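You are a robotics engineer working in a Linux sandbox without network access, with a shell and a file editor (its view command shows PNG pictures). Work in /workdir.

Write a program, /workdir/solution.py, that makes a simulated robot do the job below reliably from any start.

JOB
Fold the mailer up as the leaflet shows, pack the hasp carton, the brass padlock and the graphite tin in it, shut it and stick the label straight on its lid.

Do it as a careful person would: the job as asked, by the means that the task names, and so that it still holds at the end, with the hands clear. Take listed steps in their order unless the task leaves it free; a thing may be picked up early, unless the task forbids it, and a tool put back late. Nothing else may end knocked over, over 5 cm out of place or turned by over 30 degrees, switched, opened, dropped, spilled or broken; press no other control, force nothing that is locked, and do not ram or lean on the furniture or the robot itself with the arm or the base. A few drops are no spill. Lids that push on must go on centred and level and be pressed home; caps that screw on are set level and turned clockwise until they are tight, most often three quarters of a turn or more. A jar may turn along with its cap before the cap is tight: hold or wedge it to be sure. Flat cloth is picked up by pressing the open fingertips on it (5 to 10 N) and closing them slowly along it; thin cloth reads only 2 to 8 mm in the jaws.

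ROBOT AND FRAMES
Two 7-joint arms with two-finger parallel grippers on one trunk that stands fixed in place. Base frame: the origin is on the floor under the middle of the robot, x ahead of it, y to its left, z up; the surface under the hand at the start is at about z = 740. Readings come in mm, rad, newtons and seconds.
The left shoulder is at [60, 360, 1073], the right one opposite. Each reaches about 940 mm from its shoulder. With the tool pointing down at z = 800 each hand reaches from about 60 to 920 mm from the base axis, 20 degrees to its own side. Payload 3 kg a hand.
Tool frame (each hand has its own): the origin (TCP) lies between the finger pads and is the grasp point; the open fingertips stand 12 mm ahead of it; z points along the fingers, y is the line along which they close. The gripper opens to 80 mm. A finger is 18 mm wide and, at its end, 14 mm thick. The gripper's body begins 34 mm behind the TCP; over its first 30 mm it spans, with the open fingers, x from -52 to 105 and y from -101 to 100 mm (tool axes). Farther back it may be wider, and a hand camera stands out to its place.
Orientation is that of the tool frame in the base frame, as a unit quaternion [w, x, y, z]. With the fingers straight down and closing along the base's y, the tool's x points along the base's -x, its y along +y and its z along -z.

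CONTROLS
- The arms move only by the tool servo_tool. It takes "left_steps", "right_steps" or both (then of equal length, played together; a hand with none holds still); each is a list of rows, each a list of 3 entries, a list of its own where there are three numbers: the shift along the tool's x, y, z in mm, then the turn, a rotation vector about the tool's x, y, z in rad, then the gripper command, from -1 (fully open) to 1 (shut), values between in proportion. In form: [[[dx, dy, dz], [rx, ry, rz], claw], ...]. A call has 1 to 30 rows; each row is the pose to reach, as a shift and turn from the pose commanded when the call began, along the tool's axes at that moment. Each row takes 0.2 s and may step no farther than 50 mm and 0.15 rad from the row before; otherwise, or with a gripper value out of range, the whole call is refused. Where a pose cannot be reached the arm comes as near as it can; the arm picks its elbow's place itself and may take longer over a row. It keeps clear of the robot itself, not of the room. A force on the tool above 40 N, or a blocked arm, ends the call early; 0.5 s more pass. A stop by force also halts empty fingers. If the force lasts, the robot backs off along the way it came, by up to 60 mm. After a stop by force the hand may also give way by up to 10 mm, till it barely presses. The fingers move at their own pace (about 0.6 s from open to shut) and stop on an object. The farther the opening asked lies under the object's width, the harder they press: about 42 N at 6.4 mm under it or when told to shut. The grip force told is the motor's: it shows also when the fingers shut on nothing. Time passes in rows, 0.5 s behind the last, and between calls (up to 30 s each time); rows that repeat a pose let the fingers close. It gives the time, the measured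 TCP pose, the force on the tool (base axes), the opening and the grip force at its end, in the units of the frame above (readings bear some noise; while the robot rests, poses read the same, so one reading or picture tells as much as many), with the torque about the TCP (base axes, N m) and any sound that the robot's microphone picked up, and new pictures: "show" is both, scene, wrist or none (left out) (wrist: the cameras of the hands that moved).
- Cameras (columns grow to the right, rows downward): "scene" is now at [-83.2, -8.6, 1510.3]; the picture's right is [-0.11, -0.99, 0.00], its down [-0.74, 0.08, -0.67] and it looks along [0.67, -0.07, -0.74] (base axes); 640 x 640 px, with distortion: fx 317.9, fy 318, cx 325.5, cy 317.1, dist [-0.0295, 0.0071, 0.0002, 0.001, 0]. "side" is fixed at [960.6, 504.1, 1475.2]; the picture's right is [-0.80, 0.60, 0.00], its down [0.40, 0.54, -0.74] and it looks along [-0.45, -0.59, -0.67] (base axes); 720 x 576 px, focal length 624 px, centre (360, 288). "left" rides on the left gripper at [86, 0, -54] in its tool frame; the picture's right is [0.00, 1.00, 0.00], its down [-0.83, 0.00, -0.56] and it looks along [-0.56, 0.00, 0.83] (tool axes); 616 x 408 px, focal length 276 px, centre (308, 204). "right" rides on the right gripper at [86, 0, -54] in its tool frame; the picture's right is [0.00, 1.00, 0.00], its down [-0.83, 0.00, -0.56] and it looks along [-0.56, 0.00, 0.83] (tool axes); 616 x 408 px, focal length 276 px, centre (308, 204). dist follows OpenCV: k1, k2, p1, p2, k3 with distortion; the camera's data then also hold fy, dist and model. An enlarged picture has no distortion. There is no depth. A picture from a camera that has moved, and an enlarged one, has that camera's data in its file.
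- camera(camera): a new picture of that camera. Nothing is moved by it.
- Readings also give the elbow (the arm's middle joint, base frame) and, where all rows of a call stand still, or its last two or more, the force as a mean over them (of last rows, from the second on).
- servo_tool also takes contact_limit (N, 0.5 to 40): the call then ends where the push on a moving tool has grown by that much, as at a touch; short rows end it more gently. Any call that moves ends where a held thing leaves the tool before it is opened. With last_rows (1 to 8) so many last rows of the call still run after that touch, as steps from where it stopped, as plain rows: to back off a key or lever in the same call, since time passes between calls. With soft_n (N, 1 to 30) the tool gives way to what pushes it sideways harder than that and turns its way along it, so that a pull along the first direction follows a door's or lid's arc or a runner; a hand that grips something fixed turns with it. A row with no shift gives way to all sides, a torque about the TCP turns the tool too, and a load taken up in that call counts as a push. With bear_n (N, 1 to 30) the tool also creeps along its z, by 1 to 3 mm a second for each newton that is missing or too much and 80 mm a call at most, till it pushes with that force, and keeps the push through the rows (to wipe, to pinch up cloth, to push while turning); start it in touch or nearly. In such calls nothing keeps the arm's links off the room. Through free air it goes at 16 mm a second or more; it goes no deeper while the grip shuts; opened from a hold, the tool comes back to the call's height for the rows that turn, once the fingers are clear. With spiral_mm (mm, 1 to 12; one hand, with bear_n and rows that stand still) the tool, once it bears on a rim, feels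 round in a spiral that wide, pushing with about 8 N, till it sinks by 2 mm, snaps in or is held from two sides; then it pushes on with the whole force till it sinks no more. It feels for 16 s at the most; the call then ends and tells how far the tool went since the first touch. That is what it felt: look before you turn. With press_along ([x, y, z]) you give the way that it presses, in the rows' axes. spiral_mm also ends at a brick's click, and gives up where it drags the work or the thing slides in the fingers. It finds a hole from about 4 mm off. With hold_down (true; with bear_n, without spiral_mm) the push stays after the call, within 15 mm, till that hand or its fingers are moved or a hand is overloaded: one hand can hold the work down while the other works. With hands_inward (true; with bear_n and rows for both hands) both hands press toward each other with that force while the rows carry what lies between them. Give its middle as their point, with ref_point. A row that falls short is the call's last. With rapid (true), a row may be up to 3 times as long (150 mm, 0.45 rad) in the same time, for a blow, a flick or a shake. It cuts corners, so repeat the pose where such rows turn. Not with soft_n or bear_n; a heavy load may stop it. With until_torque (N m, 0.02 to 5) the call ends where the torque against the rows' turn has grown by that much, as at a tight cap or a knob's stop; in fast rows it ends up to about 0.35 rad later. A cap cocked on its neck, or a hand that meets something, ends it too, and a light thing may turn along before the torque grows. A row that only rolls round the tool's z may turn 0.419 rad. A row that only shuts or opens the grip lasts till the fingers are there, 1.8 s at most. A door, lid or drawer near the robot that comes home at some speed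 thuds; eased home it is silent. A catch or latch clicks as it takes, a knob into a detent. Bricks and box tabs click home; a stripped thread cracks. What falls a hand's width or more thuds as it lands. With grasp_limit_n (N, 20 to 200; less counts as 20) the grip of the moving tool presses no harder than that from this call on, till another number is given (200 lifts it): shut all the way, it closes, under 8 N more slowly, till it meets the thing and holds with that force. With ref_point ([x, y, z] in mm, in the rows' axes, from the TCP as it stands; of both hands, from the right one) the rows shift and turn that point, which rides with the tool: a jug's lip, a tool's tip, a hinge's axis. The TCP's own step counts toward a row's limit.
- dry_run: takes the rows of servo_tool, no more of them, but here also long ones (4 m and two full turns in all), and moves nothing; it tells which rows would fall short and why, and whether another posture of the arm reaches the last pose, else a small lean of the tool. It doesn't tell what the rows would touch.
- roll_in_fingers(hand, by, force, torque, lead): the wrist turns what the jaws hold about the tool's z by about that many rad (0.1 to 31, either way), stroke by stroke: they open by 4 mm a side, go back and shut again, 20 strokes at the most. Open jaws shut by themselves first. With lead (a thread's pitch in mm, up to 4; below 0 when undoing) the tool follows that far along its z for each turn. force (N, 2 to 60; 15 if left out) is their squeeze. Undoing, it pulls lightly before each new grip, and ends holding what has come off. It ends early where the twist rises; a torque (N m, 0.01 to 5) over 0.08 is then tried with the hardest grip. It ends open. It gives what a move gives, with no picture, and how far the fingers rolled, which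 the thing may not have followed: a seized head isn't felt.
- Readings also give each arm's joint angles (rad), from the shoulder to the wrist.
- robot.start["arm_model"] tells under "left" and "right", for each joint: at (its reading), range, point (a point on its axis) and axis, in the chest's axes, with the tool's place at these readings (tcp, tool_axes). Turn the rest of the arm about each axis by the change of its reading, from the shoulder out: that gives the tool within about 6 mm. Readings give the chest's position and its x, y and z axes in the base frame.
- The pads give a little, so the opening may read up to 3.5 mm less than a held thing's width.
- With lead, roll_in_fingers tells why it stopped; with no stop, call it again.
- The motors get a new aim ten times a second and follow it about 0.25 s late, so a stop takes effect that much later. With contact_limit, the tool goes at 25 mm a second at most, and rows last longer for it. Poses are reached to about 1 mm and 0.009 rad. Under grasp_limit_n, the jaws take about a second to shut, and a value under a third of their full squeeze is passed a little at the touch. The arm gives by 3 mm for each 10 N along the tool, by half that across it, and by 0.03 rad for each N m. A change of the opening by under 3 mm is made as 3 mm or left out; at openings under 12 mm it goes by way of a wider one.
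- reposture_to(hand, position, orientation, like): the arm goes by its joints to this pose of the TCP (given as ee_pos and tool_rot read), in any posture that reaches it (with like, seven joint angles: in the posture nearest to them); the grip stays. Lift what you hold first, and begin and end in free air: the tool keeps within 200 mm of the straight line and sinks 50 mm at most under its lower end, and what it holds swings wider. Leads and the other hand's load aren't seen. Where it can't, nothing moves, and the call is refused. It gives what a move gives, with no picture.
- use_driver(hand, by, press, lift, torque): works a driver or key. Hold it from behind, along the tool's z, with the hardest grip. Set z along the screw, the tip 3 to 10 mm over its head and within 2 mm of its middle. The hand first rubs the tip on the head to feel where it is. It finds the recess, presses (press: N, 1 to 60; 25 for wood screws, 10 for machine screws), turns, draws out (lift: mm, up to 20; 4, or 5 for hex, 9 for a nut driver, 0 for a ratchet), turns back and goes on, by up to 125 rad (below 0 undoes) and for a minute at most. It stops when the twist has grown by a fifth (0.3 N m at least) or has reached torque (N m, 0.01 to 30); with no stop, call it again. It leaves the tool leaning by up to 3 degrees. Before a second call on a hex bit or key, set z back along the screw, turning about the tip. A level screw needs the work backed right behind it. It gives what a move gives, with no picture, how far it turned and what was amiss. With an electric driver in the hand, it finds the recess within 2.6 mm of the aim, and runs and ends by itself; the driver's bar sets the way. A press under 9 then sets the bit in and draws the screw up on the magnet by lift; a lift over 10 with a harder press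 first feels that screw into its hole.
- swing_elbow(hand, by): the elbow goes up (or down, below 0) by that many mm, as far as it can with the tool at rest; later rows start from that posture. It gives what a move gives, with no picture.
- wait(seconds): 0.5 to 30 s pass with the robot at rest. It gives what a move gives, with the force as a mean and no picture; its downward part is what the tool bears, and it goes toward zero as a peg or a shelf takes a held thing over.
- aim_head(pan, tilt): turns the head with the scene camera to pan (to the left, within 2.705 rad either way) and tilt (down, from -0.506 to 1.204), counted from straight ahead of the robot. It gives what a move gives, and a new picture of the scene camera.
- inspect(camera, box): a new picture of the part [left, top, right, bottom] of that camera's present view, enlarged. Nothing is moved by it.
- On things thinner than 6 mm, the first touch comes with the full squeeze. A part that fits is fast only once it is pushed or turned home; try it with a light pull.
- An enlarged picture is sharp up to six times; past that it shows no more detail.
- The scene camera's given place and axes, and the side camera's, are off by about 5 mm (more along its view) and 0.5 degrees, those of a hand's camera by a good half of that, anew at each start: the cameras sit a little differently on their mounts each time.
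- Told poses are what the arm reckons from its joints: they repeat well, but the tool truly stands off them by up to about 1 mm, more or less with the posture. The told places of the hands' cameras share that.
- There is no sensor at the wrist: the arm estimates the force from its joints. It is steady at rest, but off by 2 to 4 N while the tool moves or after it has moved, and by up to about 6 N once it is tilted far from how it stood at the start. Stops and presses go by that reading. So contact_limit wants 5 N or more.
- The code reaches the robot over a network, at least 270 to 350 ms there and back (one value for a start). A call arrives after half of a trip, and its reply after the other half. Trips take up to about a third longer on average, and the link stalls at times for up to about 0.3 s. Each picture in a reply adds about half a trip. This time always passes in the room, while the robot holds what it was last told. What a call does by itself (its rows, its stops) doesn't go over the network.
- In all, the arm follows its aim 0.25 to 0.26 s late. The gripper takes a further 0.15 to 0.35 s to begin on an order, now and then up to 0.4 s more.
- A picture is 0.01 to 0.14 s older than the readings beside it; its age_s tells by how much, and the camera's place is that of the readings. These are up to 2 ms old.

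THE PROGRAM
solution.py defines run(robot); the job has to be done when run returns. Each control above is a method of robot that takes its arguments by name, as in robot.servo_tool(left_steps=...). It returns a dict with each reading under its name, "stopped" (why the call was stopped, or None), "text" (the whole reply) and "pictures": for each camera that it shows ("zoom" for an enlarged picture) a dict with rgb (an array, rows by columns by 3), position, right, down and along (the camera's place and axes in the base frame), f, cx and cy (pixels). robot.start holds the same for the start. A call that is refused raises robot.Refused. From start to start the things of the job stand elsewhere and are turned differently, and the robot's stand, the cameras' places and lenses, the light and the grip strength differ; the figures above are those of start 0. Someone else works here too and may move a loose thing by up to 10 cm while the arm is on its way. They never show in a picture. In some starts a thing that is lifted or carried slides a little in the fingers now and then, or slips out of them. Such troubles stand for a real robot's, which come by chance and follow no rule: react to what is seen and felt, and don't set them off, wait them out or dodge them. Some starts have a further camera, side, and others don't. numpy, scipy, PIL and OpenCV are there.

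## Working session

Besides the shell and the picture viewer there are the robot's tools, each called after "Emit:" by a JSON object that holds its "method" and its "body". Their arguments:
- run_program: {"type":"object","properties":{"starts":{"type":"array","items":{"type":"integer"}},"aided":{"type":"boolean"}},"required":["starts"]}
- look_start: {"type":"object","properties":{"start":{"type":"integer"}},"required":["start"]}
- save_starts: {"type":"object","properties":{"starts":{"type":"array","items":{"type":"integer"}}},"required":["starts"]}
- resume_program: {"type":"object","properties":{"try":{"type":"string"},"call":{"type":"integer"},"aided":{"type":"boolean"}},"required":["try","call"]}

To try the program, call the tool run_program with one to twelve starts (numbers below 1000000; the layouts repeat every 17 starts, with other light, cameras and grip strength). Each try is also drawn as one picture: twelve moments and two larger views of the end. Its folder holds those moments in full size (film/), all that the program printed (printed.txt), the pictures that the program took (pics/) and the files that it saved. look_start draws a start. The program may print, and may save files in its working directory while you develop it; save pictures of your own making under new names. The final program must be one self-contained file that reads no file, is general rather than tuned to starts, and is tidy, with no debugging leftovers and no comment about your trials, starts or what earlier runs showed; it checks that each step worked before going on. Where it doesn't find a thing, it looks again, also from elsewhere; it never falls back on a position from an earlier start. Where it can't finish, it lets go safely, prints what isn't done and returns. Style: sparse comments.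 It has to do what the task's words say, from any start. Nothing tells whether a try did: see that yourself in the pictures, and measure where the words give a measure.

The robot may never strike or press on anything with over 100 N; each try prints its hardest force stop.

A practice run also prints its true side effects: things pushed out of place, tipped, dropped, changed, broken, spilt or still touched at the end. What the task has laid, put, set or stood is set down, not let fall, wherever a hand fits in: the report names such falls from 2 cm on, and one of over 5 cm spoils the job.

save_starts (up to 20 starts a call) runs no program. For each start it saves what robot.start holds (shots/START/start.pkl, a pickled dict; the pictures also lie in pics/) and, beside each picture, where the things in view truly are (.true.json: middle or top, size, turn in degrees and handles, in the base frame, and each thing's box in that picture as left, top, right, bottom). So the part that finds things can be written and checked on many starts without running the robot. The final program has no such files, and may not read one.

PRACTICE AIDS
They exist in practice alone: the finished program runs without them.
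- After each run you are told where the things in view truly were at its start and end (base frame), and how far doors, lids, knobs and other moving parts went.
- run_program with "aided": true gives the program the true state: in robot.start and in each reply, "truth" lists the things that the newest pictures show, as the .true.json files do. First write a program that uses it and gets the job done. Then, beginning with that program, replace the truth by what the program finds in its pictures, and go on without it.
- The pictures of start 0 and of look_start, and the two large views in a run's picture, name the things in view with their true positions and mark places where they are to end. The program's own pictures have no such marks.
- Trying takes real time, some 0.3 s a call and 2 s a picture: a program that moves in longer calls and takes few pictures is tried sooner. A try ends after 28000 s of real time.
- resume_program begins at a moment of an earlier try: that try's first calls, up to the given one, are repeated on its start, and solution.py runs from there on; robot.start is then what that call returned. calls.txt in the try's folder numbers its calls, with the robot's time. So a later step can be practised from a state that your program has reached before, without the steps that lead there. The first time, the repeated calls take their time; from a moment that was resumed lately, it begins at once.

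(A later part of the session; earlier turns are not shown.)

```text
truly, at the start (base frame, mm): mailer middle [522.0, -133.0, 741.0], turned -113.0 degrees; hasp carton middle [590.0, 202.0, 757.0], turned -94.0 degrees; mailer inside top [526.0, -135.0, 743.0], turned -113.0 degrees; brass padlock middle [520.0, 212.0, 757.0], turned -13.0 degrees; graphite tin middle [661.0, 193.0, 757.0], turned -97.0 degrees; label middle [556.0, -448.0, 816.0], turned -108.0 degrees; order board middle [590.0, 202.0, 744.0], turned -97.0 degrees; mailer left inner wall middle [595.0, 39.0, 741.0], turned to 0.0 degrees (shut 90.0, open 0.0); mailer left front ear middle [489.0, 5.0, 741.0], turned to -0.0 degrees (shut 90.0, open 0.0); mailer right back ear middle [556.0, -272.0, 741.0], turned to 0.0 degrees (shut 90.0, open 0.0); mailer left wall top middle [582.0, 10.0, 741.0], turned to 0.0 degrees (shut 90.0, open 0.0); mailer right outer wall middle [475.0, -246.0, 741.0], turned to -0.0 degrees (shut 90.0, open 0.0); mailer right wall top middle [462.0, -276.0, 741.0], turned to 0.0 degrees (shut 90.0, open 0.0); mailer back wall middle [601.0, -166.0, 741.0], turned to -0.0 degrees (shut 90.0, open 0.0); mailer left outer wall middle [570.0, -20.0, 741.0], turned to -0.0 degrees (shut 90.0, open 0.0); mailer right inner wall middle [450.0, -305.0, 741.0], turned to 0.0 degrees (shut 90.0, open 0.0)
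truly, at the end (base frame, mm): mailer middle [491.0, -111.0, 741.0], turned -90.0 degrees; hasp carton middle [590.0, 202.0, 757.0], turned -94.0 degrees; mailer inside top [495.0, -111.0, 743.0], turned -90.0 degrees; brass padlock middle [520.0, 212.0, 757.0], turned -13.0 degrees; graphite tin middle [661.0, 193.0, 757.0], turned -97.0 degrees; label middle [556.0, -448.0, 816.0], turned -108.0 degrees; label feeder middle [611.0, -467.0, 777.0], turned -108.0 degrees; mailer left lid wing middle [569.0, -8.0, 852.0], turned to 0.8 degrees (shut 90.0, open 0.0); mailer right lid wing middle [567.0, -215.0, 852.0], turned to 0.4 degrees (shut 90.0, open 0.0); mailer left inner wall middle [492.0, 57.0, 780.0], turned to 0.3 degrees (shut 90.0, open 0.0); order board middle [590.0, 202.0, 744.0], turned -97.0 degrees; mailer left wall top middle [492.0, 42.0, 753.0], turned to 53.1 degrees (shut 90.0, open 0.0); mailer right wall top middle [490.0, -201.0, 800.0], turned to 88.2 degrees (shut 90.0, open 0.0); mailer left back ear middle [524.0, -15.0, 770.0], turned to 76.7 degrees (shut 90.0, open 0.0); mailer left front ear middle [459.0, -15.0, 769.0], turned to 77.0 degrees (shut 90.0, open 0.0); mailer right outer wall middle [490.0, -204.0, 771.0], turned to 89.5 degrees (shut 90.0, open 0.0)
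truly, parts that move: mailer left inner wall turns from 90 (shut) to 0 (open) degrees: 0 at the start, 0 to 9.9 on the way, 0.3 at the end; mailer left front ear turns from 90 (shut) to 0 (open) degrees: -0 at the start, -0.1 to 145.5 on the way, 77 at the end; mailer right back ear turns from 90 (shut) to 0 (open) degrees: 0 at the start, -1 to 146.3 on the way, 89.5 at the end; mailer left wall top turns from 90 (shut) to 0 (open) degrees: 0 at the start, 0 to 93.8 on the way, 53.1 at the end; mailer right outer wall turns from 90 (shut) to 0 (open) degrees: -0 at the start, -0 to 90.4 on the way, 89.5 at the end; mailer right wall top turns from 90 (shut) to 0 (open) degrees: 0 at the start, 0 to 98.4 on the way, 88.2 at the end; mailer back wall turns from 90 (shut) to 0 (open) degrees: -0 at the start, -0.5 to 139.3 on the way, 88.2 at the end; mailer left outer wall turns from 90 (shut) to 0 (open) degrees: -0 at the start, -0 to 12.7 on the way, 7.8 at the end

start 29: the program ran to its end; ended at 898 s after 472 calls; force stops 1, the hardest at 40 N; side effects: none; picture: runs/073_start29/film.png
truly, at the start (base frame, mm): mailer middle [456.0, -176.0, 741.0], turned -119.0 degrees; hasp carton middle [454.0, 197.0, 757.0], turned 96.0 degrees; mailer inside top [459.0, -178.0, 743.0], turned -119.0 degrees; brass padlock middle [524.0, 199.0, 757.0], turned 177.0 degrees; graphite tin middle [382.0, 194.0, 757.0], turned 93.0 degrees; label middle [461.0, -478.0, 816.0], turned -102.0 degrees; mailer back wall middle [530.0, -219.0, 741.0], turned to -0.0 degrees (shut 90.0, open 0.0); mailer right back ear middle [473.0, -318.0, 741.0], turned to 0.0 degrees (shut 90.0, open 0.0); mailer lid middle [603.0, -260.0, 741.0], turned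 to -0.0 degrees (shut 90.0, open 0.0); mailer right lid wing middle [553.0, -350.0, 741.0], turned to 0.0 degrees (shut 90.0, open 0.0); mailer right outer wall middle [396.0, -283.0, 741.0], turned to -0.0 degrees (shut 90.0, open 0.0); mailer right wall top middle [380.0, -311.0, 741.0], turned to 0.0 degrees (shut 90.0, open 0.0); mailer left back ear middle [586.0, -118.0, 741.0], turned to 0.0 degrees (shut 90.0, open 0.0); mailer left lid wing middle [655.0, -170.0, 741.0], turned to 0.0 degrees (shut 90.0, open 0.0); mailer right inner wall middle [364.0, -339.0, 741.0], turned to 0.0 degrees (shut 90.0, open 0.0); mailer front wall middle [382.0, -135.0, 741.0], turned to 0.0 degrees (shut 90.0, open 0.0)
truly, at the end (base frame, mm): mailer middle [469.0, -124.0, 741.0], turned -91.0 degrees; hasp carton middle [466.0, -171.0, 751.0], turned 179.0 degrees; mailer inside top [473.0, -124.0, 743.0], turned -91.0 degrees; brass padlock middle [473.0, -78.0, 751.0], turned -91.0 degrees; graphite tin middle [473.0, -128.0, 751.0], turned 47.0 degrees; label middle [470.0, -145.0, 799.0], turned -89.0 degrees; label feeder middle [518.0, -489.0, 777.0], turned -102.0 degrees; order board middle [454.0, 197.0, 744.0], turned 93.0 degrees; mailer left wall top middle [471.0, -34.0, 800.0], turned to 89.5 degrees (shut 90.0, open 0.0); mailer right wall top middle [468.0, -214.0, 800.0], turned to 90.0 degrees (shut 90.0, open 0.0); mailer left outer wall middle [471.0, -30.0, 771.0], turned to 89.5 degrees (shut 90.0, open 0.0); mailer right outer wall middle [468.0, -217.0, 771.0], turned to 89.5 degrees (shut 90.0, open 0.0); mailer left lid wing middle [471.0, -42.0, 776.0], turned to 88.9 degrees (shut 90.0, open 0.0); mailer left front ear middle [439.0, -33.0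, 769.0], turned to 89.5 degrees (shut 90.0, open 0.0); mailer left inner wall middle [471.0, -38.0, 771.0], turned to 89.8 degrees (shut 90.0, open 0.0); mailer right lid wing middle [469.0, -206.0, 776.0], turned to 88.9 degrees (shut 90.0, open 0.0)
truly, parts that move: mailer back wall turns from 90 (shut) to 0 (open) degrees: -0 at the start, -0.2 to 133.9 on the way, 90.9 at the end; mailer right back ear turns from 90 (shut) to 0 (open) degrees: 0 at the start, 0 to 143.7 on the way, 89.5 at the end; mailer lid turns from 90 (shut) to 0 (open) degrees: -0 at the start, -55.7 to 91.5 on the way, 91.5 at the end; mailer right lid wing turns from 90 (shut) to 0 (open) degrees: 0 at the start, 0 to 152 on the way, 88.9 at the end; mailer right outer wall turns from 90 (shut) to 0 (open) degrees: -0 at the start, -0 to 90.4 on the way, 89.5 at the end; mailer right wall top turns from 90 (shut) to 0 (open) degrees: 0 at the start, 0 to 98.6 on the way, 90 at the end; mailer left back ear turns from 90 (shut) to 0 (open) degrees: 0 at the start, -1.8 to 143.8 on the way, 89.5 at the end; mailer left lid wing turns from 90 (shut) to 0 (open) degrees: 0 at the start, 0 to 154.9 on the way, 88.9 at the end

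start 30: the program ran to its end; ended at 710 s after 399 calls; force stops 1, the hardest at 40 N; side effects: none; picture: runs/073_start30/film.png
truly, at the start (base frame, mm): mailer middle [498.0, -19.0, 741.0], turned -78.0 degrees; hasp carton middle [589.0, 318.0, 757.0], turned -94.0 degrees; mailer inside top [502.0, -18.0, 743.0], turned -78.0 degrees; brass padlock middle [520.0, 328.0, 757.0], turned -13.0 degrees; graphite tin middle [660.0, 310.0, 757.0], turned -97.0 degrees; label middle [620.0, -217.0, 816.0], turned -124.0 degrees; mailer right outer wall middle [524.0, -139.0, 741.0], turned to -0.0 degrees (shut 90.0, open 0.0); mailer right wall top middle [531.0, -170.0, 741.0], turned to 0.0 degrees (shut 90.0, open 0.0); mailer right front ear middle [440.0, -149.0, 741.0], turned to -0.0 degrees (shut 90.0, open 0.0); mailer right back ear middle [604.0, -113.0, 741.0], turned to 0.0 degrees (shut 90.0, open 0.0); mailer front wall middle [415.0, -37.0, 741.0], turned to 0.0 degrees (shut 90.0, open 0.0); mailer right inner wall middle [538.0, -202.0, 741.0], turned to 0.0 degrees (shut 90.0, open 0.0); mailer back wall middle [581.0, -1.0, 741.0], turned to -0.0 degrees (shut 90.0, open 0.0); mailer right lid wing middle [686.0, -84.0, 741.0], turned to 0.0 degrees (shut 90.0, open 0.0); label feeder middle [668.0, -250.0, 777.0], turned -124.0 degrees; mailer lid middle [663.0, 17.0, 741.0], turned to -0.0 degrees (shut 90.0, open 0.0)
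truly, at the end (base frame, mm): mailer middle [491.0, -4.0, 741.0], turned -90.0 degrees; hasp carton middle [488.0, -52.0, 751.0], turned -1.0 degrees; mailer inside top [495.0, -4.0, 743.0], turned -90.0 degrees; brass padlock middle [482.0, 42.0, 751.0], turned 90.0 degrees; graphite tin middle [573.0, 232.0, 748.0], turned -115.0 degrees; label middle [620.0, -217.0, 816.0], turned -124.0 degrees; mailer right lid wing middle [574.0, -108.0, 848.0], turned to -0.3 degrees (shut 90.0, open 0.0); mailer left lid wing middle [575.0, 99.0, 849.0], turned to 0.1 degrees (shut 90.0, open 0.0); order board middle [589.0, 318.0, 744.0], turned -97.0 degrees; label feeder middle [668.0, -250.0, 777.0], turned -124.0 degrees; mailer right wall top middle [491.0, -94.0, 800.0], turned to 88.3 degrees (shut 90.0, open 0.0); mailer left wall top middle [492.0, 86.0, 800.0], turned to 89.4 degrees (shut 90.0, open 0.0); mailer right outer wall middle [491.0, -97.0, 771.0], turned to 89.5 degrees (shut 90.0, open 0.0); mailer left outer wall middle [492.0, 90.0, 771.0], turned to 89.5 degrees (shut 90.0, open 0.0); mailer tuck flap middle [590.0, -5.0, 919.0], turned to 52.3 degrees (shut 90.0, open 0.0); mailer right inner wall middle [491.0, -90.0, 771.0], turned to 91.0 degrees (shut 90.0, open 0.0)
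truly, parts that move: mailer right outer wall turns from 90 (shut) to 0 (open) degrees: -0 at the start, -0 to 90.4 on the way, 89.5 at the end; mailer right wall top turns from 90 (shut) to 0 (open) degrees: 0 at the start, 0 to 98 on the way, 88.3 at the end; mailer right front ear turns from 90 (shut) to 0 (open) degrees: -0 at the start, -3 to 146.1 on the way, 89.5 at the end; mailer right back ear turns from 90 (shut) to 0 (open) degrees: 0 at the start, -1.4 to 142 on the way, 89.5 at the end; mailer front wall turns from 90 (shut) to 0 (open) degrees: 0 at the start, 0 to 136.1 on the way, 90.1 at the end; mailer right inner wall turns from 90 (shut) to 0 (open) degrees: 0 at the start, 0 to 109.9 on the way, 91 at the end; mailer back wall turns from 90 (shut) to 0 (open) degrees: -0 at the start, -0.1 to 135.4 on the way, 90.1 at the end; mailer right lid wing turns from 90 (shut) to 0 (open) degrees: 0 at the start, -0.3 to 0 on the way, -0.3 at the end

start 31: the program ran to its end; ended at 856 s after 454 calls; force stops 0; side effects: none; picture: runs/073_start31/film.png
truly, at the start (base frame, mm): mailer middle [462.0, -208.0, 741.0], turned -77.0 degrees; hasp carton middle [538.0, 136.0, 757.0], turned -91.0 degrees; mailer inside top [466.0, -207.0, 743.0], turned -77.0 degrees; brass padlock middle [469.0, 142.0, 757.0], turned -10.0 degrees; graphite tin middle [610.0, 132.0, 757.0], turned -94.0 degrees; label middle [556.0, -499.0, 816.0], turned -78.0 degrees; order board middle [538.0, 136.0, 744.0], turned -94.0 degrees; mailer right front ear middle [406.0, -339.0, 741.0], turned to -0.0 degrees (shut 90.0, open 0.0); mailer left inner wall middle [419.0, -26.0, 741.0], turned to 0.0 degrees (shut 90.0, open 0.0); mailer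 right outer wall middle [490.0, -327.0, 741.0], turned to -0.0 degrees (shut 90.0, open 0.0); mailer right wall top middle [497.0, -359.0, 741.0], turned to 0.0 degrees (shut 90.0, open 0.0); mailer left wall top middle [427.0, -57.0, 741.0], turned to 0.0 degrees (shut 90.0, open 0.0); mailer front wall middle [379.0, -227.0, 741.0], turned to 0.0 degrees (shut 90.0, open 0.0); mailer right inner wall middle [505.0, -390.0, 741.0], turned to 0.0 degrees (shut 90.0, open 0.0); mailer left back ear middle [518.0, -77.0, 741.0], turned to 0.0 degrees (shut 90.0, open 0.0); mailer left outer wall middle [434.0, -89.0, 741.0], turned to -0.0 degrees (shut 90.0, open 0.0)
truly, at the end (base frame, mm): mailer middle [470.0, -174.0, 741.0], turned -91.0 degrees; hasp carton middle [471.0, -220.0, 751.0], turned -1.0 degrees; mailer inside top [474.0, -174.0, 743.0], turned -91.0 degrees; brass padlock middle [464.0, -128.0, 751.0], turned 89.0 degrees; graphite tin middle [475.0, -177.0, 751.0], turned -139.0 degrees; label middle [470.0, -193.0, 799.0], turned -90.0 degrees; label feeder middle [613.0, -487.0, 777.0], turned -79.0 degrees; order board middle [538.0, 136.0, 744.0], turned -94.0 degrees; mailer right wall top middle [468.0, -264.0, 800.0], turned to 89.7 degrees (shut 90.0, open 0.0); mailer left wall top middle [471.0, -84.0, 800.0], turned to 89.3 degrees (shut 90.0, open 0.0); mailer right outer wall middle [468.0, -267.0, 771.0], turned to 89.5 degrees (shut 90.0, open 0.0); mailer left outer wall middle [472.0, -80.0, 771.0], turned to 89.5 degrees (shut 90.0, open 0.0); mailer right lid wing middle [469.0, -256.0, 776.0], turned to 88.9 degrees (shut 90.0, open 0.0); mailer right inner wall middle [468.0, -260.0, 771.0], turned to 89.6 degrees (shut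 90.0, open 0.0); mailer right back ear middle [499.0, -264.0, 769.0], turned to 89.5 degrees (shut 90.0, open 0.0); mailer right front ear middle [436.0, -263.0, 769.0], turned to 89.5 degrees (shut 90.0, open 0.0)
truly, parts that move: mailer right front ear turns from 90 (shut) to 0 (open) degrees: -0 at the start, -4.1 to 143.9 on the way, 89.5 at the end; mailer left inner wall turns from 90 (shut) to 0 (open) degrees: 0 at the start, 0 to 109.1 on the way, 90 at the end; mailer right outer wall turns from 90 (shut) to 0 (open) degrees: -0 at the start, -0 to 90.4 on the way, 89.5 at the end; mailer right wall top turns from 90 (shut) to 0 (open) degrees: 0 at the start, 0 to 99.4 on the way, 89.7 at the end; mailer left wall top turns from 90 (shut) to 0 (open) degrees: 0 at the start, 0 to 99.2 on the way, 89.3 at the end; mailer front wall turns from 90 (shut) to 0 (open) degrees: 0 at the start, 0 to 136.7 on the way, 89.4 at the end; mailer right inner wall turns from 90 (shut) to 0 (open) degrees: 0 at the start, 0 to 100.2 on the way, 89.6 at the end; mailer left back ear turns from 90 (shut) to 0 (open) degrees: 0 at the start, -7.8 to 146 on the way, 89.5 at the end

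start 32: the program ran to its end; ended at 920 s after 481 calls; force stops 1, the hardest at 40 N; side effects: none; picture: runs/073_start32/film.png
truly, at the start (base frame, mm): mailer middle [500.0, -25.0, 741.0], turned -100.0 degrees; hasp carton middle [570.0, 250.0, 757.0], turned 79.0 degrees; mailer inside top [504.0, -26.0, 743.0], turned -100.0 degrees; brass padlock middle [637.0, 232.0, 757.0], turned 160.0 degrees; graphite tin middle [500.0, 267.0, 757.0], turned 76.0 degrees; label middle [470.0, -381.0, 816.0], turned -125.0 degrees; mailer right lid wing middle [649.0, -158.0, 741.0], turned to 0.0 degrees (shut 90.0, open 0.0); mailer lid middle [667.0, -56.0, 741.0], turned to -0.0 degrees (shut 90.0, open 0.0); mailer right back ear middle [562.0, -153.0, 741.0], turned to 0.0 degrees (shut 90.0, open 0.0); mailer tuck flap middle [745.0, -70.0, 741.0], turned to -0.0 degrees (shut 90.0, open 0.0); mailer back wall middle [584.0, -41.0, 741.0], turned to -0.0 degrees (shut 90.0, open 0.0); mailer leaflet middle [945.0, -115.0, 873.0], turned -70.0 degrees; order board middle [570.0, 250.0, 744.0], turned 76.0 degrees; mailer right outer wall middle [478.0, -145.0, 741.0], turned to -0.0 degrees (shut 90.0, open 0.0); mailer right wall top middle [472.0, -177.0, 741.0], turned to 0.0 degrees (shut 90.0, open 0.0); mailer left lid wing middle [686.0, 46.0, 741.0], turned to 0.0 degrees (shut 90.0, open 0.0)
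truly, at the end (base frame, mm): mailer middle [491.0, -75.0, 741.0], turned -91.0 degrees; hasp carton middle [487.0, -124.0, 751.0], turned 178.0 degrees; mailer inside top [495.0, -75.0, 743.0], turned -91.0 degrees; brass padlock middle [495.0, -29.0, 751.0], turned -91.0 degrees; graphite tin middle [492.0, -78.0, 751.0], turned 30.0 degrees; label middle [491.0, -96.0, 799.0], turned -90.0 degrees; label feeder middle [518.0, -414.0, 777.0], turned -125.0 degrees; order board middle [569.0, 250.0, 744.0], turned 76.0 degrees; mailer right wall top middle [490.0, -165.0, 800.0], turned to 88.8 degrees (shut 90.0, open 0.0); mailer left wall top middle [493.0, 15.0, 800.0], turned to 89.7 degrees (shut 90.0, open 0.0); mailer right outer wall middle [490.0, -169.0, 771.0], turned to 89.5 degrees (shut 90.0, open 0.0); mailer left outer wall middle [493.0, 18.0, 771.0], turned to 89.5 degrees (shut 90.0, open 0.0); mailer right lid wing middle [490.0, -157.0, 776.0], turned to 89.1 degrees (shut 90.0, open 0.0); mailer right inner wall middle [490.0, -162.0, 771.0], turned to 90.5 degrees (shut 90.0, open 0.0); mailer right back ear middle [521.0, -166.0, 769.0], turned to 89.5 degrees (shut 90.0, open 0.0); mailer right front ear middle [458.0, -165.0, 769.0], turned to 89.5 degrees (shut 90.0, open 0.0)
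truly, parts that move: mailer right lid wing turns from 90 (shut) to 0 (open) degrees: 0 at the start, 0 to 155.7 on the way, 89.1 at the end; mailer lid turns from 90 (shut) to 0 (open) degrees: -0 at the start, -56.7 to 91.5 on the way, 91.5 at the end; mailer right back ear turns from 90 (shut) to 0 (open) degrees: 0 at the start, -1.1 to 147.1 on the way, 89.5 at the end; mailer tuck flap turns from 90 (shut) to 0 (open) degrees: -0 at the start, -0 to 107 on the way, 88 at the end; mailer back wall turns from 90 (shut) to 0 (open) degrees: -0 at the start, -0.2 to 137.5 on the way, 90.9 at the end; mailer right outer wall turns from 90 (shut) to 0 (open) degrees: -0 at the start, -0 to 90.4 on the way, 89.5 at the end; mailer right wall top turns from 90 (shut) to 0 (open) degrees: 0 at the start, 0 to 98.8 on the way, 88.8 at the end; mailer left lid wing turns from 90 (shut) to 0 (open) degrees: 0 at the start, 0 to 150.5 on the way, 88.9 at the end

start 33: the program ran to its end; ended at 869 s after 458 calls; force stops 0; side effects: none; picture: runs/073_start33/film.png
truly, at the start (base frame, mm): mailer middle [541.0, -78.0, 741.0], turned -81.0 degrees; hasp carton middle [680.0, 253.0, 757.0], turned -69.0 degrees; mailer inside top [545.0, -77.0, 743.0], turned -81.0 degrees; brass padlock middle [613.0, 233.0, 757.0], turned 12.0 degrees; graphite tin middle [748.0, 276.0, 757.0], turned -72.0 degrees; label middle [675.0, -374.0, 816.0], turned -122.0 degrees; order board middle [680.0, 253.0, 744.0], turned -72.0 degrees; mailer left inner wall middle [513.0, 106.0, 741.0], turned to 0.0 degrees (shut 90.0, open 0.0); mailer left wall top middle [518.0, 75.0, 741.0], turned to 0.0 degrees (shut 90.0, open 0.0); mailer left back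 ear middle [607.0, 48.0, 741.0], turned to 0.0 degrees (shut 90.0, open 0.0); mailer left lid wing middle [694.0, 50.0, 741.0], turned to 0.0 degrees (shut 90.0, open 0.0); mailer left outer wall middle [522.0, 43.0, 741.0], turned to -0.0 degrees (shut 90.0, open 0.0); mailer right outer wall middle [559.0, -199.0, 741.0], turned to -0.0 degrees (shut 90.0, open 0.0); mailer right back ear middle [641.0, -179.0, 741.0], turned to 0.0 degrees (shut 90.0, open 0.0); mailer right wall top middle [564.0, -231.0, 741.0], turned to 0.0 degrees (shut 90.0, open 0.0); mailer right inner wall middle [569.0, -263.0, 741.0], turned to 0.0 degrees (shut 90.0, open 0.0)
truly, at the end (base frame, mm): mailer middle [519.0, -85.0, 741.0], turned -90.0 degrees; hasp carton middle [518.0, -131.0, 751.0], turned 0.0 degrees; mailer inside top [523.0, -85.0, 743.0], turned -90.0 degrees; brass padlock middle [510.0, -37.0, 751.0], turned 91.0 degrees; graphite tin middle [522.0, -86.0, 751.0], turned -27.0 degrees; label middle [520.0, -102.0, 799.0], turned -89.0 degrees; mailer right wall top middle [519.0, -175.0, 800.0], turned to 89.8 degrees (shut 90.0, open 0.0); mailer left wall top middle [519.0, 5.0, 800.0], turned to 88.3 degrees (shut 90.0, open 0.0); label feeder middle [725.0, -404.0, 777.0], turned -122.0 degrees; order board middle [680.0, 253.0, 744.0], turned -72.0 degrees; mailer right outer wall middle [519.0, -179.0, 771.0], turned to 89.5 degrees (shut 90.0, open 0.0); mailer left outer wall middle [519.0, 8.0, 771.0], turned to 89.5 degrees (shut 90.0, open 0.0); mailer right lid wing middle [520.0, -168.0, 776.0], turned to 88.9 degrees (shut 90.0, open 0.0); mailer right inner wall middle [519.0, -172.0, 771.0], turned to 89.5 degrees (shut 90.0, open 0.0);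 mailer right front ear middle [487.0, -175.0, 769.0], turned to 89.5 degrees (shut 90.0, open 0.0); mailer right back ear middle [550.0, -175.0, 769.0], turned to 89.5 degrees (shut 90.0, open 0.0)
truly, parts that move: mailer left inner wall turns from 90 (shut) to 0 (open) degrees: 0 at the start, 0 to 110.8 on the way, 91 at the end; mailer left wall top turns from 90 (shut) to 0 (open) degrees: 0 at the start, 0 to 99.5 on the way, 88.3 at the end; mailer left back ear turns from 90 (shut) to 0 (open) degrees: 0 at the start, -4.9 to 146.5 on the way, 89.5 at the end; mailer left lid wing turns from 90 (shut) to 0 (open) degrees: 0 at the start, -0.1 to 153.8 on the way, 88.9 at the end; mailer left outer wall turns from 90 (shut) to 0 (open) degrees: -0 at the start, -0 to 90.4 on the way, 89.5 at the end; mailer right outer wall turns from 90 (shut) to 0 (open) degrees: -0 at the start, -0 to 90.4 on the way, 89.5 at the end; mailer right back ear turns from 90 (shut) to 0 (open) degrees: 0 at the start, -1 to 147.4 on the way, 89.5 at the end; mailer right wall top turns from 90 (shut) to 0 (open) degrees: 0 at the start, 0 to 98.5 on the way, 89.8 at the end
```

```bash
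cd /workdir; ./sm 073 220 2
```

```text
## runs/073_start17: == DONE t871 real 1701
== end [493.0, -79.0, 741.0] 0 0 LFE=90 LLW=89 LOW=90 LWT=89 LIW=90 RLW=89 ROW=90 RWT=89 label [  1. -21.  59.] 1 hasp  [ -1. -48.  11.] 89 brass [-10.  46.  11.] 0 graph [ 2. -4. 11.] 3
## runs/073_start18: == DONE t906 real 1786
== end [494.0, -39.0, 741.0] 0 0 LOW=90 LWT=89 RFE=90 RBE=90 RLW=89 ROW=90 RWT=88 RIW=91 label [  1. -20.  59.] 1 hasp  [  1. -48.  11.] -90 brass [-9. 46. 11.] -2 graph [ 2. -3. 11.] -4
## runs/073_start20: == DONE t859 real 1657
== end [477.0, -99.0, 741.0] 1 0 LLW=89 LOW=90 LWT=89 RFE=90 RLW=89 ROW=90 RWT=91 RIW=89 label [ -1.4 -21.   59. ] 1 hasp  [  0.2 -47.   11. ] -90 brass [-11.2  47.2  11. ] 0 graph [ 5.1  2.9 11. ] -12
  fit[154] fit:787<look_in_hand:811<fold_ears:1056 len 954 share 0.98 moved 3 0.2s err [-1.6  0.3 -0.1] -2.0 tilt 27/26 LBE=88/82 BAD
## runs/073_start22: == DONE t864 real 1700
== end [471.0, -44.0, 741.0] 0 0 LLW=89 LOW=90 LWT=88 LIW=91 RLW=89 ROW=90 RWT=89 RIW=91 label [  0. -20.  59.] 2 hasp  [ -2. -49.  11.] 89 brass [-12.  46.  11.] 1 graph [ 2. -4. 11.] -44
## runs/073_start24: == DONE t955 real 1864
stopped in row 4 (right hand): the force on the tool passed its limit at 40 N (the readings are from after the stop); the commanded pose is now the measured one
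stopped in row 5 (right hand): the force on the tool passed its limit at 40 N (the readings are from after the stop); the commanded pose is now the measured one
== end [481.0, -113.0, 741.0] 1 0 LLW=89 LOW=90 LWT=88 RFE=90 RLW=89 ROW=90 RWT=89 RIW=90 label [ -0.3 -20.   59. ] 0 hasp  [ -2.9 -49.   11. ] -90 brass [ 6.8 44.9 11. ] -1 graph [ 3.9 -5.1 11. ] -56
## runs/073_start25: == DONE t870 real 1744
== end [490.0, -78.0, 741.0] 0 0 LFE=90 LLW=89 LOW=90 LWT=88 LIW=91 RLW=89 ROW=90 RWT=89 label [  0. -22.  59.] 1 hasp  [ -2. -48.  11.] -90 brass [-11.  46.  11.] 0 graph [ 4. -4. 11.] -27
## runs/073_start28: == FAILED crease the left wall
the left wall is not creased
the left wall is not creased
the left wall is not creased
the left wall is not creased
the left wall is not creased
== FAILED crease the left wall
== end [491.0, -111.0, 741.0] 0 0 LFE=77 LBE=77 LWT=53 ROW=90 RWT=88 label [  65. -337.   76.] -18 hasp  [ 99. 313.  17.] -4 brass [ 29. 323.  17.] 77 graph [170. 304.  17.] -7
  fit[156] fit:787<look_in_hand:811<fold_ears:1056 len 967 share 0.97 moved 5 0.3s err [-2.8  0.8  1.4] -2.1 tilt 26/26 RWT=2/8 BAD
## runs/073_start29: == DONE t896 real 1743
stopped in row 7 (right hand): the force on the tool passed its limit at 40 N (the readings are from after the stop); the commanded pose is now the measured one
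== end [469.0, -124.0, 741.0] -1 0 LFE=90 LLW=89 LOW=90 LWT=90 LIW=90 RLW=89 ROW=90 RWT=90 label [  1.4 -21.   59. ] 2 hasp  [ -2.2 -47.   11. ] -90 brass [ 3.2 46.1 11. ] 0 graph [ 4.1 -3.9 11. ] -42
## runs/073_start30: == FAILED pack the graphite tin
the graphite tin slipped from the fingers
stopped in row 7 (left hand): the force on the tool passed its limit at 40 N (the readings are from after the stop); the commanded pose is now the measured one
the hand met something beside the graphite tin
the hand met something beside the graphite tin
the hand met something beside the graphite tin
== FAILED pack the graphite tin
== end [491.0, -4.0, 741.0] 0 0 TF=52 LOW=90 LWT=89 ROW=90 RWT=88 RIW=91 label [ 129. -213.   76.] -34 hasp  [ -3. -48.  11.] 89 brass [-9. 46. 11.] 0 graph [ 82. 236.   8.] -25
## runs/073_start31: == DONE t855 real 1695
== end [470.0, -174.0, 741.0] -1 0 LOW=90 LWT=89 RFE=90 RBE=90 RLW=89 ROW=90 RWT=90 RIW=90 label [  0.3 -19.   59. ] 1 hasp  [  1.8 -46.   11. ] -90 brass [-6.8 45.9 11. ] 0 graph [ 5.1 -2.9 11. ] -48
## runs/073_start32: == DONE t919 real 1766
stopped in row 5 (right hand): the force on the tool passed its limit at 40 N (the readings are from after the stop); the commanded pose is now the measured one
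== end [491.0, -75.0, 741.0] -1 0 LOW=90 LWT=90 RFE=90 RBE=90 RLW=89 ROW=90 RWT=89 RIW=90 label [  0.4 -21.   59. ] 1 hasp  [ -3.1 -49.1  11. ] 89 brass [ 3.2 46.1 11. ] 0 graph [ 1.1 -3.  11. ] -59
## runs/073_start33: == DONE t867 real 1737
== end [519.0, -85.0, 741.0] 0 0 LOW=90 LWT=88 RFE=90 RBE=90 RLW=89 ROW=90 RWT=90 RIW=90 label [  1. -17.  59.] 1 hasp  [ -1. -46.  11.] -90 brass [-9. 48. 11.] 1 graph [ 3. -1. 11.] 63
```

```bash
cd /workdir
for s in 24 29 32; do echo "# $s"; grep -B2 'passed its lim' runs/073_start$s/log.txt | grep '^  [.!]' | sed -E 's/\.0\b//g; s/ +/ /g; s/the force on the tool passed[^|]*//' | cut -c1-190; done; echo; grep -n '^== 7' runs/073_start28/log.txt
```

```text
# 24
 ![53] t91 serv fold_front:994 F 1 26 w 79.9 79.5 | [471, -131, 741] 0 0 
 ![54] t93 serv fold_front:996 F 2 27 w 79.9 79.5 | [471, -131, 741] 0 0 
 ![55] t95 serv fold_front:997 F 1 4 w 79.9 79.5 stopped in row 4 (right hand): | [473, -131, 743] 0 1 FW=3
 .[150] t296 serv let_go:947<hold:911 F 2 2 w 79.9 2.3 | [479, -109, 742] 1 0 FW=80 BW=74 L=-18 LFE=85 RWT=8
 ![151] t298 serv let_go:951<hold:911 F 2 2 w 79.9 22.4 stopped in row 5 (right hand): | [489, -109, 742] 0 0 FW=80 BW=73 LFE=85 LBE=86 RWT=8
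# 29
 ![52] t86 serv fold_front:994 F 0 28 w 79.8 79.5 | [369, -180, 741] 0 0 
 ![53] t89 serv fold_front:996 F 3 28 w 79.8 79.5 | [369, -180, 741] 0 0 
 ![54] t91 serv fold_front:997 F 4 10 w 79.8 79.8 stopped in row 7 (right hand): | [373, -180, 745] 0 3 FW=14 BW=3
# 32
 ![53] t87 serv fold_front:994 F 1 19 w 79.6 79.6 | [420, -42, 741] 0 0 
 ![54] t89 serv fold_front:996 F 2 20 w 79.6 79.6 | [420, -42, 741] 0 0 
 ![55] t91 serv fold_front:997 F 2 5 w 79.6 79.6 stopped in row 5 (right hand): | [423, -41, 743] 0 1 FW=3

198:== 7 crease the left wall call 231 t431 real 930
```

```bash
cd /workdir && awk '/^== 7/{p=1} p' runs/073_start28/log.txt | grep -v 'ready:\| repo \| wait ' | sed -E 's/\.0\b//g; s/ +/ /g; s/ serv / /; s/(look|fit):[0-9]+<//g; s/ (RFE|RBE|ROW|RWT|RIW)=[0-9]+//g' | cut -c1-190 | head -36; echo; awk '/^== 12/{p=1} p' runs/073_start30/log.txt | grep -v 'ready:\| repo \| wait \|fit' | sed -E 's/\.0\b//g; s/ +/ /g; s/ serv / /; s/\|.*//' | cut -c1-190 | head -40
```

```text
== 7 crease the left wall call 231 t431 real 930
 .[233] t437 approach:892<hold:917 F 1 2 w 49.8 50.4 | [500, -111, 741] 0 0 FW=88 BW=88 L=-19 LFE=73
 fit[236] approach:893 len 1925 share 0.95 moved 0 0.3s err [-0.5 -0.2 0.5] 0.3 LFE=85/73
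 .[237] t442 hold:918<crease_side:1069 F 1 2 w 49.8 50.4 | [500, -111, 741] 0 0 FW=88 BW=88 L=-19 LFE=73
 .[238] t444 hold:920<crease_side:1069 F 1 2 w 49.8 2.6 | [501, -110, 742] 0 0 FW=88 BW=88 L=-19 LFE=73
 .[239] t446 hold:923<crease_side:1069 F 1 2 w 49.8 2.6 | [490, -111, 742] 0 0 FW=89 BW=88 L=-19 LFE=73
 fit[242] hold:925 len 1555 share 0.97 moved 2 0.2s err [-0.5 -1.4 -0.5] 0.3 LFE=85/73
 .[244] t452 tip:933<crease_side:1076 F 1 4 w 49.8 2.4 | [491, -125, 803] 0 26 FW=90 BW=88 L=-19 LFE=73
 fit[247] look_in_hand:811<tip:934 len 1587 share 0.97 moved 1 0.3s err [ 0.1 -1.4 -0.5] -0.1 tilt 26/26 LFE=85/73
 .[248] t457 crease_side:1076 F 1 3 w 19.8 2.4 | [490, -124, 803] 0 26 FW=90 BW=88
 .[249] t462 crease_side:1079 F 1 3 w 19.8 2.4 | [492, -111, 742] 0 0 FW=89 LFE=75 LBE=77 LWT=91 LIW=10
 .[251] t466 crease_side:1082 F 1 1 w 19.8 2.4 | [491, -111, 742] 0 0 FW=89 BW=88 LOW=9 LWT=50
 .[252] t468 withdraw:877<crease_side:1083 F 2 1 w 19.8 2.4 | [491, -111, 742] 0 0 FW=89 BW=88 L=-19
 fit[257] crease_side:1084 len 966 share 0.78 moved 0 0.2s err [-0.8 -1.5 -0.5] 0.2 LFE=85/75
 fit[257] crease_side:1084 len 968 share 0.79 moved 0 0.2s err [-0.8 -1.5 -0.5] 0.2 LFE=85/75
 fit[257] crease_side:1084 len 999 share 0.90 moved 0 0.2s err [-0.7 -1.5 -0.5] 0.1 LFE=85/75
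the left wall is not creased
 .[258] t478 let_go:951<clear_hands:884 F 1 2 w 19.8 49.6 | [482, -110, 741] 0 0 FW=90 BW=88 L=-19 LFE=75
 .[259] t480 withdraw:877<let_go:952 F 1 1 w 19.8 49.6 | [482, -110, 741] 0 0 FW=90 BW=88 L=-19
 fit[263] look:794 len 1852 share 0.90 moved 9 0.3s err [-0.7 -1.1 0.5] 0.3 LFE=85/75 LWT=1/50
 .[265] t488 approach:892<hold:917 F 1 2 w 19.8 49.6 | [482, -110, 741] 0 0 FW=90 BW=88 L=-19 LFE=75
 fit[268] approach:893 len 1329 share 0.91 moved 0 0.2s err [-0.6 -1.1 0.5] 0.3 LFE=85/75
 .[269] t493 hold:918<crease_side:1069 F 1 1 w 19.8 49.6 | [482, -110, 741] 0 0 FW=90 BW=88 L=-19 LFE=75
 .[270] t495 hold:920<crease_side:1069 F 1 1 w 19.8 2.8 | [482, -110, 742] 0 0 FW=90 BW=88 L=-19 LFE=75
 .[271] t496 hold:923<crease_side:1069 F 1 3 w 19.8 2.8 | [489, -110, 742] 0 0 FW=91 BW=88 L=-19 LFE=75
 fit[274] hold:925 len 1003 share 0.90 moved 1 0.2s err [-0.2 -1.3 -0.5] 0.1 LFE=85/75
 .[276] t503 tip:933<crease_side:1076 F 1 3 w 19.8 2.8 | [490, -125, 804] 0 26 FW=90 BW=88 L=-19 LFE=75
 fit[279] look_in_hand:811<tip:934 len 1169 share 0.84 moved 1 0.3s err [ 0. -1.3 -0.9] -0.1 tilt 26/26 LFE=85/75
 .[280] t508 crease_side:1076 F 1 3 w 19.8 2.8 | [490, -125, 803] 0 26 FW=90 BW=88 LOW=8 LWT=50
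 .[281] t512 crease_side:1079 F 1 3 w 19.8 2.8 | [490, -110, 742] 0 0 FW=90 LFE=76 LBE=77
 .[283] t517 crease_side:1082 F 0 2 w 19.8 2.8 | [490, -110, 742] 0 0 FW=90 BW=88 LOW=8 LWT=50
 .[284] t519 withdraw:877<crease_side:1083 F 0 1 w 19.8 2.8 | [490, -110, 742] 0 0 FW=90 BW=88 L=-19
 fit[289] crease_side:1084 len 992 share 0.79 moved 1 0.2s err [-0.7 -1.3 -0.5] 0.2 LFE=85/76
 fit[289] crease_side:1084 len 992 share 0.79 moved 1 0.2s err [-0.7 -1.3 -0.5] 0.2 LFE=85/76
 fit[289] crease_side:1084 len 1026 share 0.90 moved 1 0.2s err [-0.5 -1.1 -0.5] 0 LFE=85/76
the left wall is not creased

== 12 pack the graphite tin call 326 t600 real 1360
 good[327] tin scene [662.5 310.6] err [-0.9 2.4] -83 true ([660, 310, 757], 0)
 .[329] t606 pack:1208 F 2 1 w 63.9 50 
 good[330] tin left [661.5 309.6] err [0.2 1.5] -83 true ([660, 310, 757], 0)
 .[333] t610 pack:1215 F 2 1 w 63.9 50 
 .[334] t612 pack:1216 F 2 1 w 63.9 50 
 .[335] t614 pack:1218 F 2 1 w 42.5 50 
 ![336] t618 pack:1221 F 2 1 w 0 50 heard: thud stopped in row 12 (left hand): the held thing left the tool; the commanded pose is now the 
the graphite tin slipped from the fingers
 .[337] t619 withdraw:877<clear_hands:883 F 2 1 w 0 50 
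 good[343] tin scene [566.5 229.6] err [ 4.9 -4.9] -65 true ([573, 232, 748], 0)
 good[343] tin scene [574.8 232.6] err [-1.3 1.3] -65 true ([573, 232, 748], 0)
 .[345] t632 pack:1208 F 1 2 w 63.6 50 
 good[346] tin left [569.7 231.9] err [ 1.5 -2.9] -110 true ([573, 232, 748], 0)
 good[346] tin left [574.9 231.7] err [-0.6 1.8] -110 true ([573, 232, 748], 0)
 .[350] t636 pack:1215 F 2 1 w 63.6 50 
 ![351] t639 pack:1216 F 1 1 w 63.6 50 stopped in row 7 (left hand): the force on the tool passed its limit at 40 N (the readings 
stopped in row 7 (left hand): the force on the tool passed its limit at 40 N (the readings are from after the stop); the commanded pose is now the measured one
 .[352] t640 withdraw:877<clear_hands:883 F 2 1 w 63.6 50 
 good[358] tin scene [566.5 229.6] err [ 4.9 -4.9] -65 true ([573, 232, 748], 0)
 good[358] tin scene [574. 232.6] err [-1. 0.6] -65 true ([573, 232, 748], 0)
 .[360] t653 pack:1208 F 2 1 w 63.6 50 
 good[361] tin left [569.3 232.1] err [ 1.5 -3.5] -110 true ([573, 232, 748], 0)
 good[361] tin left [574.4 232. ] err [-0.6 1.2] -110 true ([573, 232, 748], 0)
 .[365] t657 pack:1215 F 0 1 w 63.6 50 
 ![366] t660 pack:1216 F 3 1 w 63.6 50 stopped in row 7 (left hand): the force on the tool changed by as much as was asked; the c 
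the hand met something beside the graphite tin
 .[367] t662 withdraw:877<clear_hands:883 F 1 1 w 63.6 50 
 good[373] tin scene [566.5 229.6] err [ 4.9 -4.9] -65 true ([573, 232, 748], 0)
 good[373] tin scene [574.8 232.6] err [-1.3 1.3] -65 true ([573, 232, 748], 0)
 .[375] t674 pack:1208 F 1 1 w 63.6 50 
 good[376] tin left [569.6 231.7] err [ 1.7 -3. ] -110 true ([573, 232, 748], 0)
 good[376] tin left [574.5 231.6] err [-0.3 1.5] -110 true ([573, 232, 748], 0)
 .[380] t678 pack:1215 F 1 1 w 63.6 50 
 ![381] t681 pack:1216 F 2 1 w 63.6 50 stopped in row 7 (left hand): the force on the tool changed by as much as was asked; the c 
the hand met something beside the graphite tin
 .[382] t683 withdraw:877<clear_hands:883 F 2 1 w 63.6 50 
 good[388] tin scene [566.5 229.6] err [ 4.9 -4.9] -65 true ([573, 232, 748], 0)
 good[388] tin scene [574.8 232.6] err [-1.3 1.3] -65 true ([573, 232, 748], 0)
 .[390] t696 pack:1208 F 2 1 w 63.6 50 
```

```bash
cd /workdir && grep -h 'LWT=[1-9]\|LOW=[1-9]' runs/073_start28/log.txt | head -3 | cut -c1-200; for s in 17 18 20 22 24 25 28 29 30 31 32 33; do echo "$s $(grep 'crease_side:10\(79\|82\) ' runs/073_start$s/log.txt | head -4 | grep -o '\(1079\|[LR]OW=[0-9]*\|[LR]WT=[0-9]*\|[LR]IW=[0-9]*\)' | tr '\n' ' ')"; done; ls runs/073_start28/pics | sed -n '60,200p' | grep '^24[0-9]\|^25[0-9]' | tr '\n' ' '; ls runs/073_start30/pics | grep '^34[0-9]' | tr '\n' ' '
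```

```text
  .[146] t272 serv tip:933<fold_ears:1048 F 2 2 w 2.4 49.8 | [490.0, -96.0, 800.0] 0 26 FW=86 BW=73 L=-19 LFE=84 LBE=84 LOW=13 LWT=7 LIW=6
  .[150] t279 serv fold_ears:1051 F 2 2 w 2.4 0.0 | [490.0, -96.0, 800.0] 0 26 FW=87 BW=75 LFE=84 LBE=84 LOW=12 RBE=146 RWT=8
  .[151] t284 wait wait:192<fold_ears:1052 F 2 2 w 2.4 0.0 | [489.0, -96.0, 800.0] 0 26 FW=87 BW=75 LFE=84 LBE=84 LOW=12 RBE=146 RWT=8
17 1079 ROW=86 RWT=14 RIW=6 ROW=45 RWT=8 1079 LOW=90 LWT=8 LIW=7 ROW=90 RWT=89 RIW=90 LOW=48 ROW=90 RWT=89 RIW=90 
18 1079 ROW=88 RWT=13 RIW=5 ROW=46 RWT=8 1079 LOW=90 LWT=6 LIW=5 ROW=90 RWT=88 RIW=91 LOW=48 ROW=90 RWT=88 RIW=91 
20 1079 ROW=88 RWT=10 RIW=6 ROW=47 RWT=5 1079 LOW=90 LWT=7 LIW=6 ROW=90 RWT=91 RIW=89 LOW=48 ROW=90 RWT=91 RIW=89 
22 1079 ROW=87 RWT=13 RIW=6 ROW=46 RWT=8 1079 LOW=90 LWT=7 LIW=6 ROW=90 RWT=89 RIW=91 LOW=48 ROW=90 RWT=89 RIW=91 
24 1079 ROW=87 RWT=13 RIW=6 ROW=46 RWT=8 1079 LOW=90 LWT=8 LIW=7 ROW=90 RWT=90 RIW=90 LOW=48 ROW=90 RWT=90 RIW=90 
25 1079 ROW=87 RWT=13 RIW=6 ROW=45 RWT=8 1079 LOW=90 LWT=7 LIW=6 ROW=90 RWT=89 RIW=90 LOW=48 ROW=90 RWT=89 RIW=90 
28 1079 ROW=86 RWT=14 RIW=6 ROW=45 RWT=8 1079 LWT=91 LIW=10 ROW=90 RWT=88 RIW=91 LOW=9 LWT=50 ROW=90 RWT=88 RIW=91 
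29 1079 ROW=88 RWT=9 RIW=6 ROW=46 RWT=4 1079 LOW=90 LWT=7 LIW=6 ROW=90 RWT=90 RIW=89 LOW=47 ROW=90 RWT=90 RIW=89 
30 1079 ROW=87 RWT=13 RIW=6 ROW=45 RWT=8 1079 LOW=90 LWT=8 LIW=7 ROW=90 RWT=88 RIW=91 LOW=48 ROW=90 RWT=88 RIW=91 
31 1079 ROW=88 RWT=13 RIW=5 ROW=45 RWT=8 1079 LOW=89 LWT=6 LIW=6 ROW=90 RWT=90 RIW=90 LOW=47 ROW=90 RWT=90 RIW=90 
32 1079 ROW=87 RWT=14 RIW=6 ROW=45 RWT=8 1079 LOW=90 LWT=7 LIW=6 ROW=90 RWT=89 RIW=90 LOW=48 ROW=90 RWT=89 RIW=90 
33 1079 ROW=88 RWT=13 RIW=6 ROW=46 RWT=8 1079 LOW=90 LWT=6 LIW=5 ROW=90 RWT=90 RIW=90 LOW=48 ROW=90 RWT=90 RIW=90 
341_zoom.json 341_zoom.png 342_zoom.json 342_zoom.png 343_zoom.json 343_zoom.png 344_zoom.json 344_zoom.png 
```

```bash
cd /workdir && for s in 17 18 20 22 24 25 28 29 30 31 32 33; do echo "$s $(awk '/^== 6/{p=1} /^== 7/{p=0} p' runs/073_start$s/log.txt | grep 'clamp_ears:109[3-5]\|lock_side:11[12]' | grep -v 'fit\|approach' | python3 -c "
import sys,re
for l in sys.stdin:
    w=re.search(r' w (\S+) (\S+)',l); F=re.search(r' F (\S+) (\S+)',l); a=dict(re.findall(r'([A-Z]+)=(-?\d+)',l))
    print(f\"{F[1]}N:{a.get('LFE','')}/{a.get('RWT','')}{'*' if 'click' in l else ''}\",end=' ')
")"; done; grep -A8 'held thing left.*\|thud' runs/071_start16/log.txt | grep 'good.*tin' | head -2; grep 'good.*tin' runs/071_start16/log.txt | head -5; grep 'pack:.*thud\|pack:.*held' runs/071_start16/log.txt | cut -c1-220; ./mont 3 420 runs/073_start30/pics/342_zoom.png runs/073_start30/pics/345_zoom.png runs/073_start30/pics/329_zoom.png
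```

```text
17 14N:86/ 14N:89/25 13N:90/98 13N:89/99 13N:89/99 13N:86/76 5N:85/69 5N:85/69 5N:86/73 5N:86/81* 5N:86/81 4N:86/89 4N:86/89 
18 7N:87/ 7N:90/27 6N:92/99 7N:93/99 6N:93/98 6N:90/90 6N:90/70 6N:91/73 6N:91/80* 6N:91/80 4N:91/88 4N:91/88 
20 13N:85/ 13N:88/26 12N:89/98 12N:89/98 12N:89/98 12N:88/92 13N:86/75 12N:85/80* 12N:85/81 12N:85/81 6N:84/91 5N:84/91 
22 7N:84/ 6N:86/26 7N:89/99 6N:89/99 6N:89/99 6N:86/81 2N:86/69 2N:86/69 2N:87/70 2N:87/81* 2N:87/81 3N:86/89 3N:85/89 
24 8N:84/ 8N:87/25 8N:90/98 8N:90/99 8N:89/99 7N:85/81 3N:84/71 3N:84/74 3N:84/75 4N:84/80* 3N:84/80 4N:83/90 4N:83/90 
25 12N:86/ 12N:89/26 10N:92/98 10N:92/99 10N:92/99 9N:88/78 10N:87/70 10N:88/70 10N:88/81* 10N:87/81 3N:87/89 3N:87/89 
28 9N:83/ 10N:85/26 10N:88/98 10N:88/98 10N:87/98 2N:81/70 2N:81/70 2N:81/70 2N:78/66 2N:77/66 3N:77/72 1N:76/75 2N:76/75 2N:76/69 2N:75/76 3N:73/70 2N:73/70 3N:74/70 2N:74/70 2N:72/61 3N:73/79 3N:73/79 2N:73/88* 2N:73/88 
29 9N:84/ 8N:87/24 8N:90/98 8N:90/99 8N:89/98 7N:82/82 7N:82/73 6N:83/74 6N:83/81* 6N:83/82 3N:83/90 3N:83/90 
30 9N:89/ 9N:90/24 9N:91/97 9N:91/98 8N:90/98 10N:86/80 11N:85/70 9N:87/70 9N:87/81* 9N:87/81 4N:86/88 5N:86/88 
31 9N:86/ 7N:87/25 7N:89/99 8N:91/99 8N:93/99 6N:90/82 3N:90/80* 3N:90/80 4N:88/80 3N:88/80 3N:88/80 3N:88/90 3N:88/90 
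32 11N:84/ 10N:85/26 10N:86/99 10N:86/99 3N:87/86 3N:87/86 3N:84/69 2N:84/70 2N:83/73 2N:83/73 2N:82/71 3N:82/81* 2N:82/81 2N:82/89 2N:82/89 
33 13N:87/ 14N:90/27 12N:91/98 12N:92/98 12N:92/98 11N:88/78 5N:88/81* 4N:88/81 5N:89/81 5N:88/81 5N:88/81 4N:88/90 4N:87/90 
  good[335] tin scene [673.4 249. ] err [1.9 3.9] 109 true ([669.0, 249.0, 757.0], 0)
  good[317] tin scene [746.5 275.6] err [-1.3 -2.2] 162 true ([749.0, 275.0, 757.0], 0)
  good[320] tin left [749.9 272. ] err [ 3.1 -0.1] -153 true ([749.0, 275.0, 757.0], 0)
  good[335] tin scene [673.4 249. ] err [1.9 3.9] 109 true ([669.0, 249.0, 757.0], 0)
  good[338] tin left [670.6 249. ] err [0.7 1.5] 109 true ([669.0, 249.0, 757.0], 0)
  good[348] tin left [517.2 -93.1] err [ 1.4 -0.3] -110 true ([518.0, -92.0, 751.0], 0)
  ![327] t600 serv pack:1199 F 1 1 w 32.3 49.8 stopped in row 10 (left hand): the held thing left the tool; the commanded pose is now the | [514.0, -88.0, 741.0] 0 0 L=-28 TF=52 LFE=90 LBE=90 LOW=90 LWT=89 LIW=90
```

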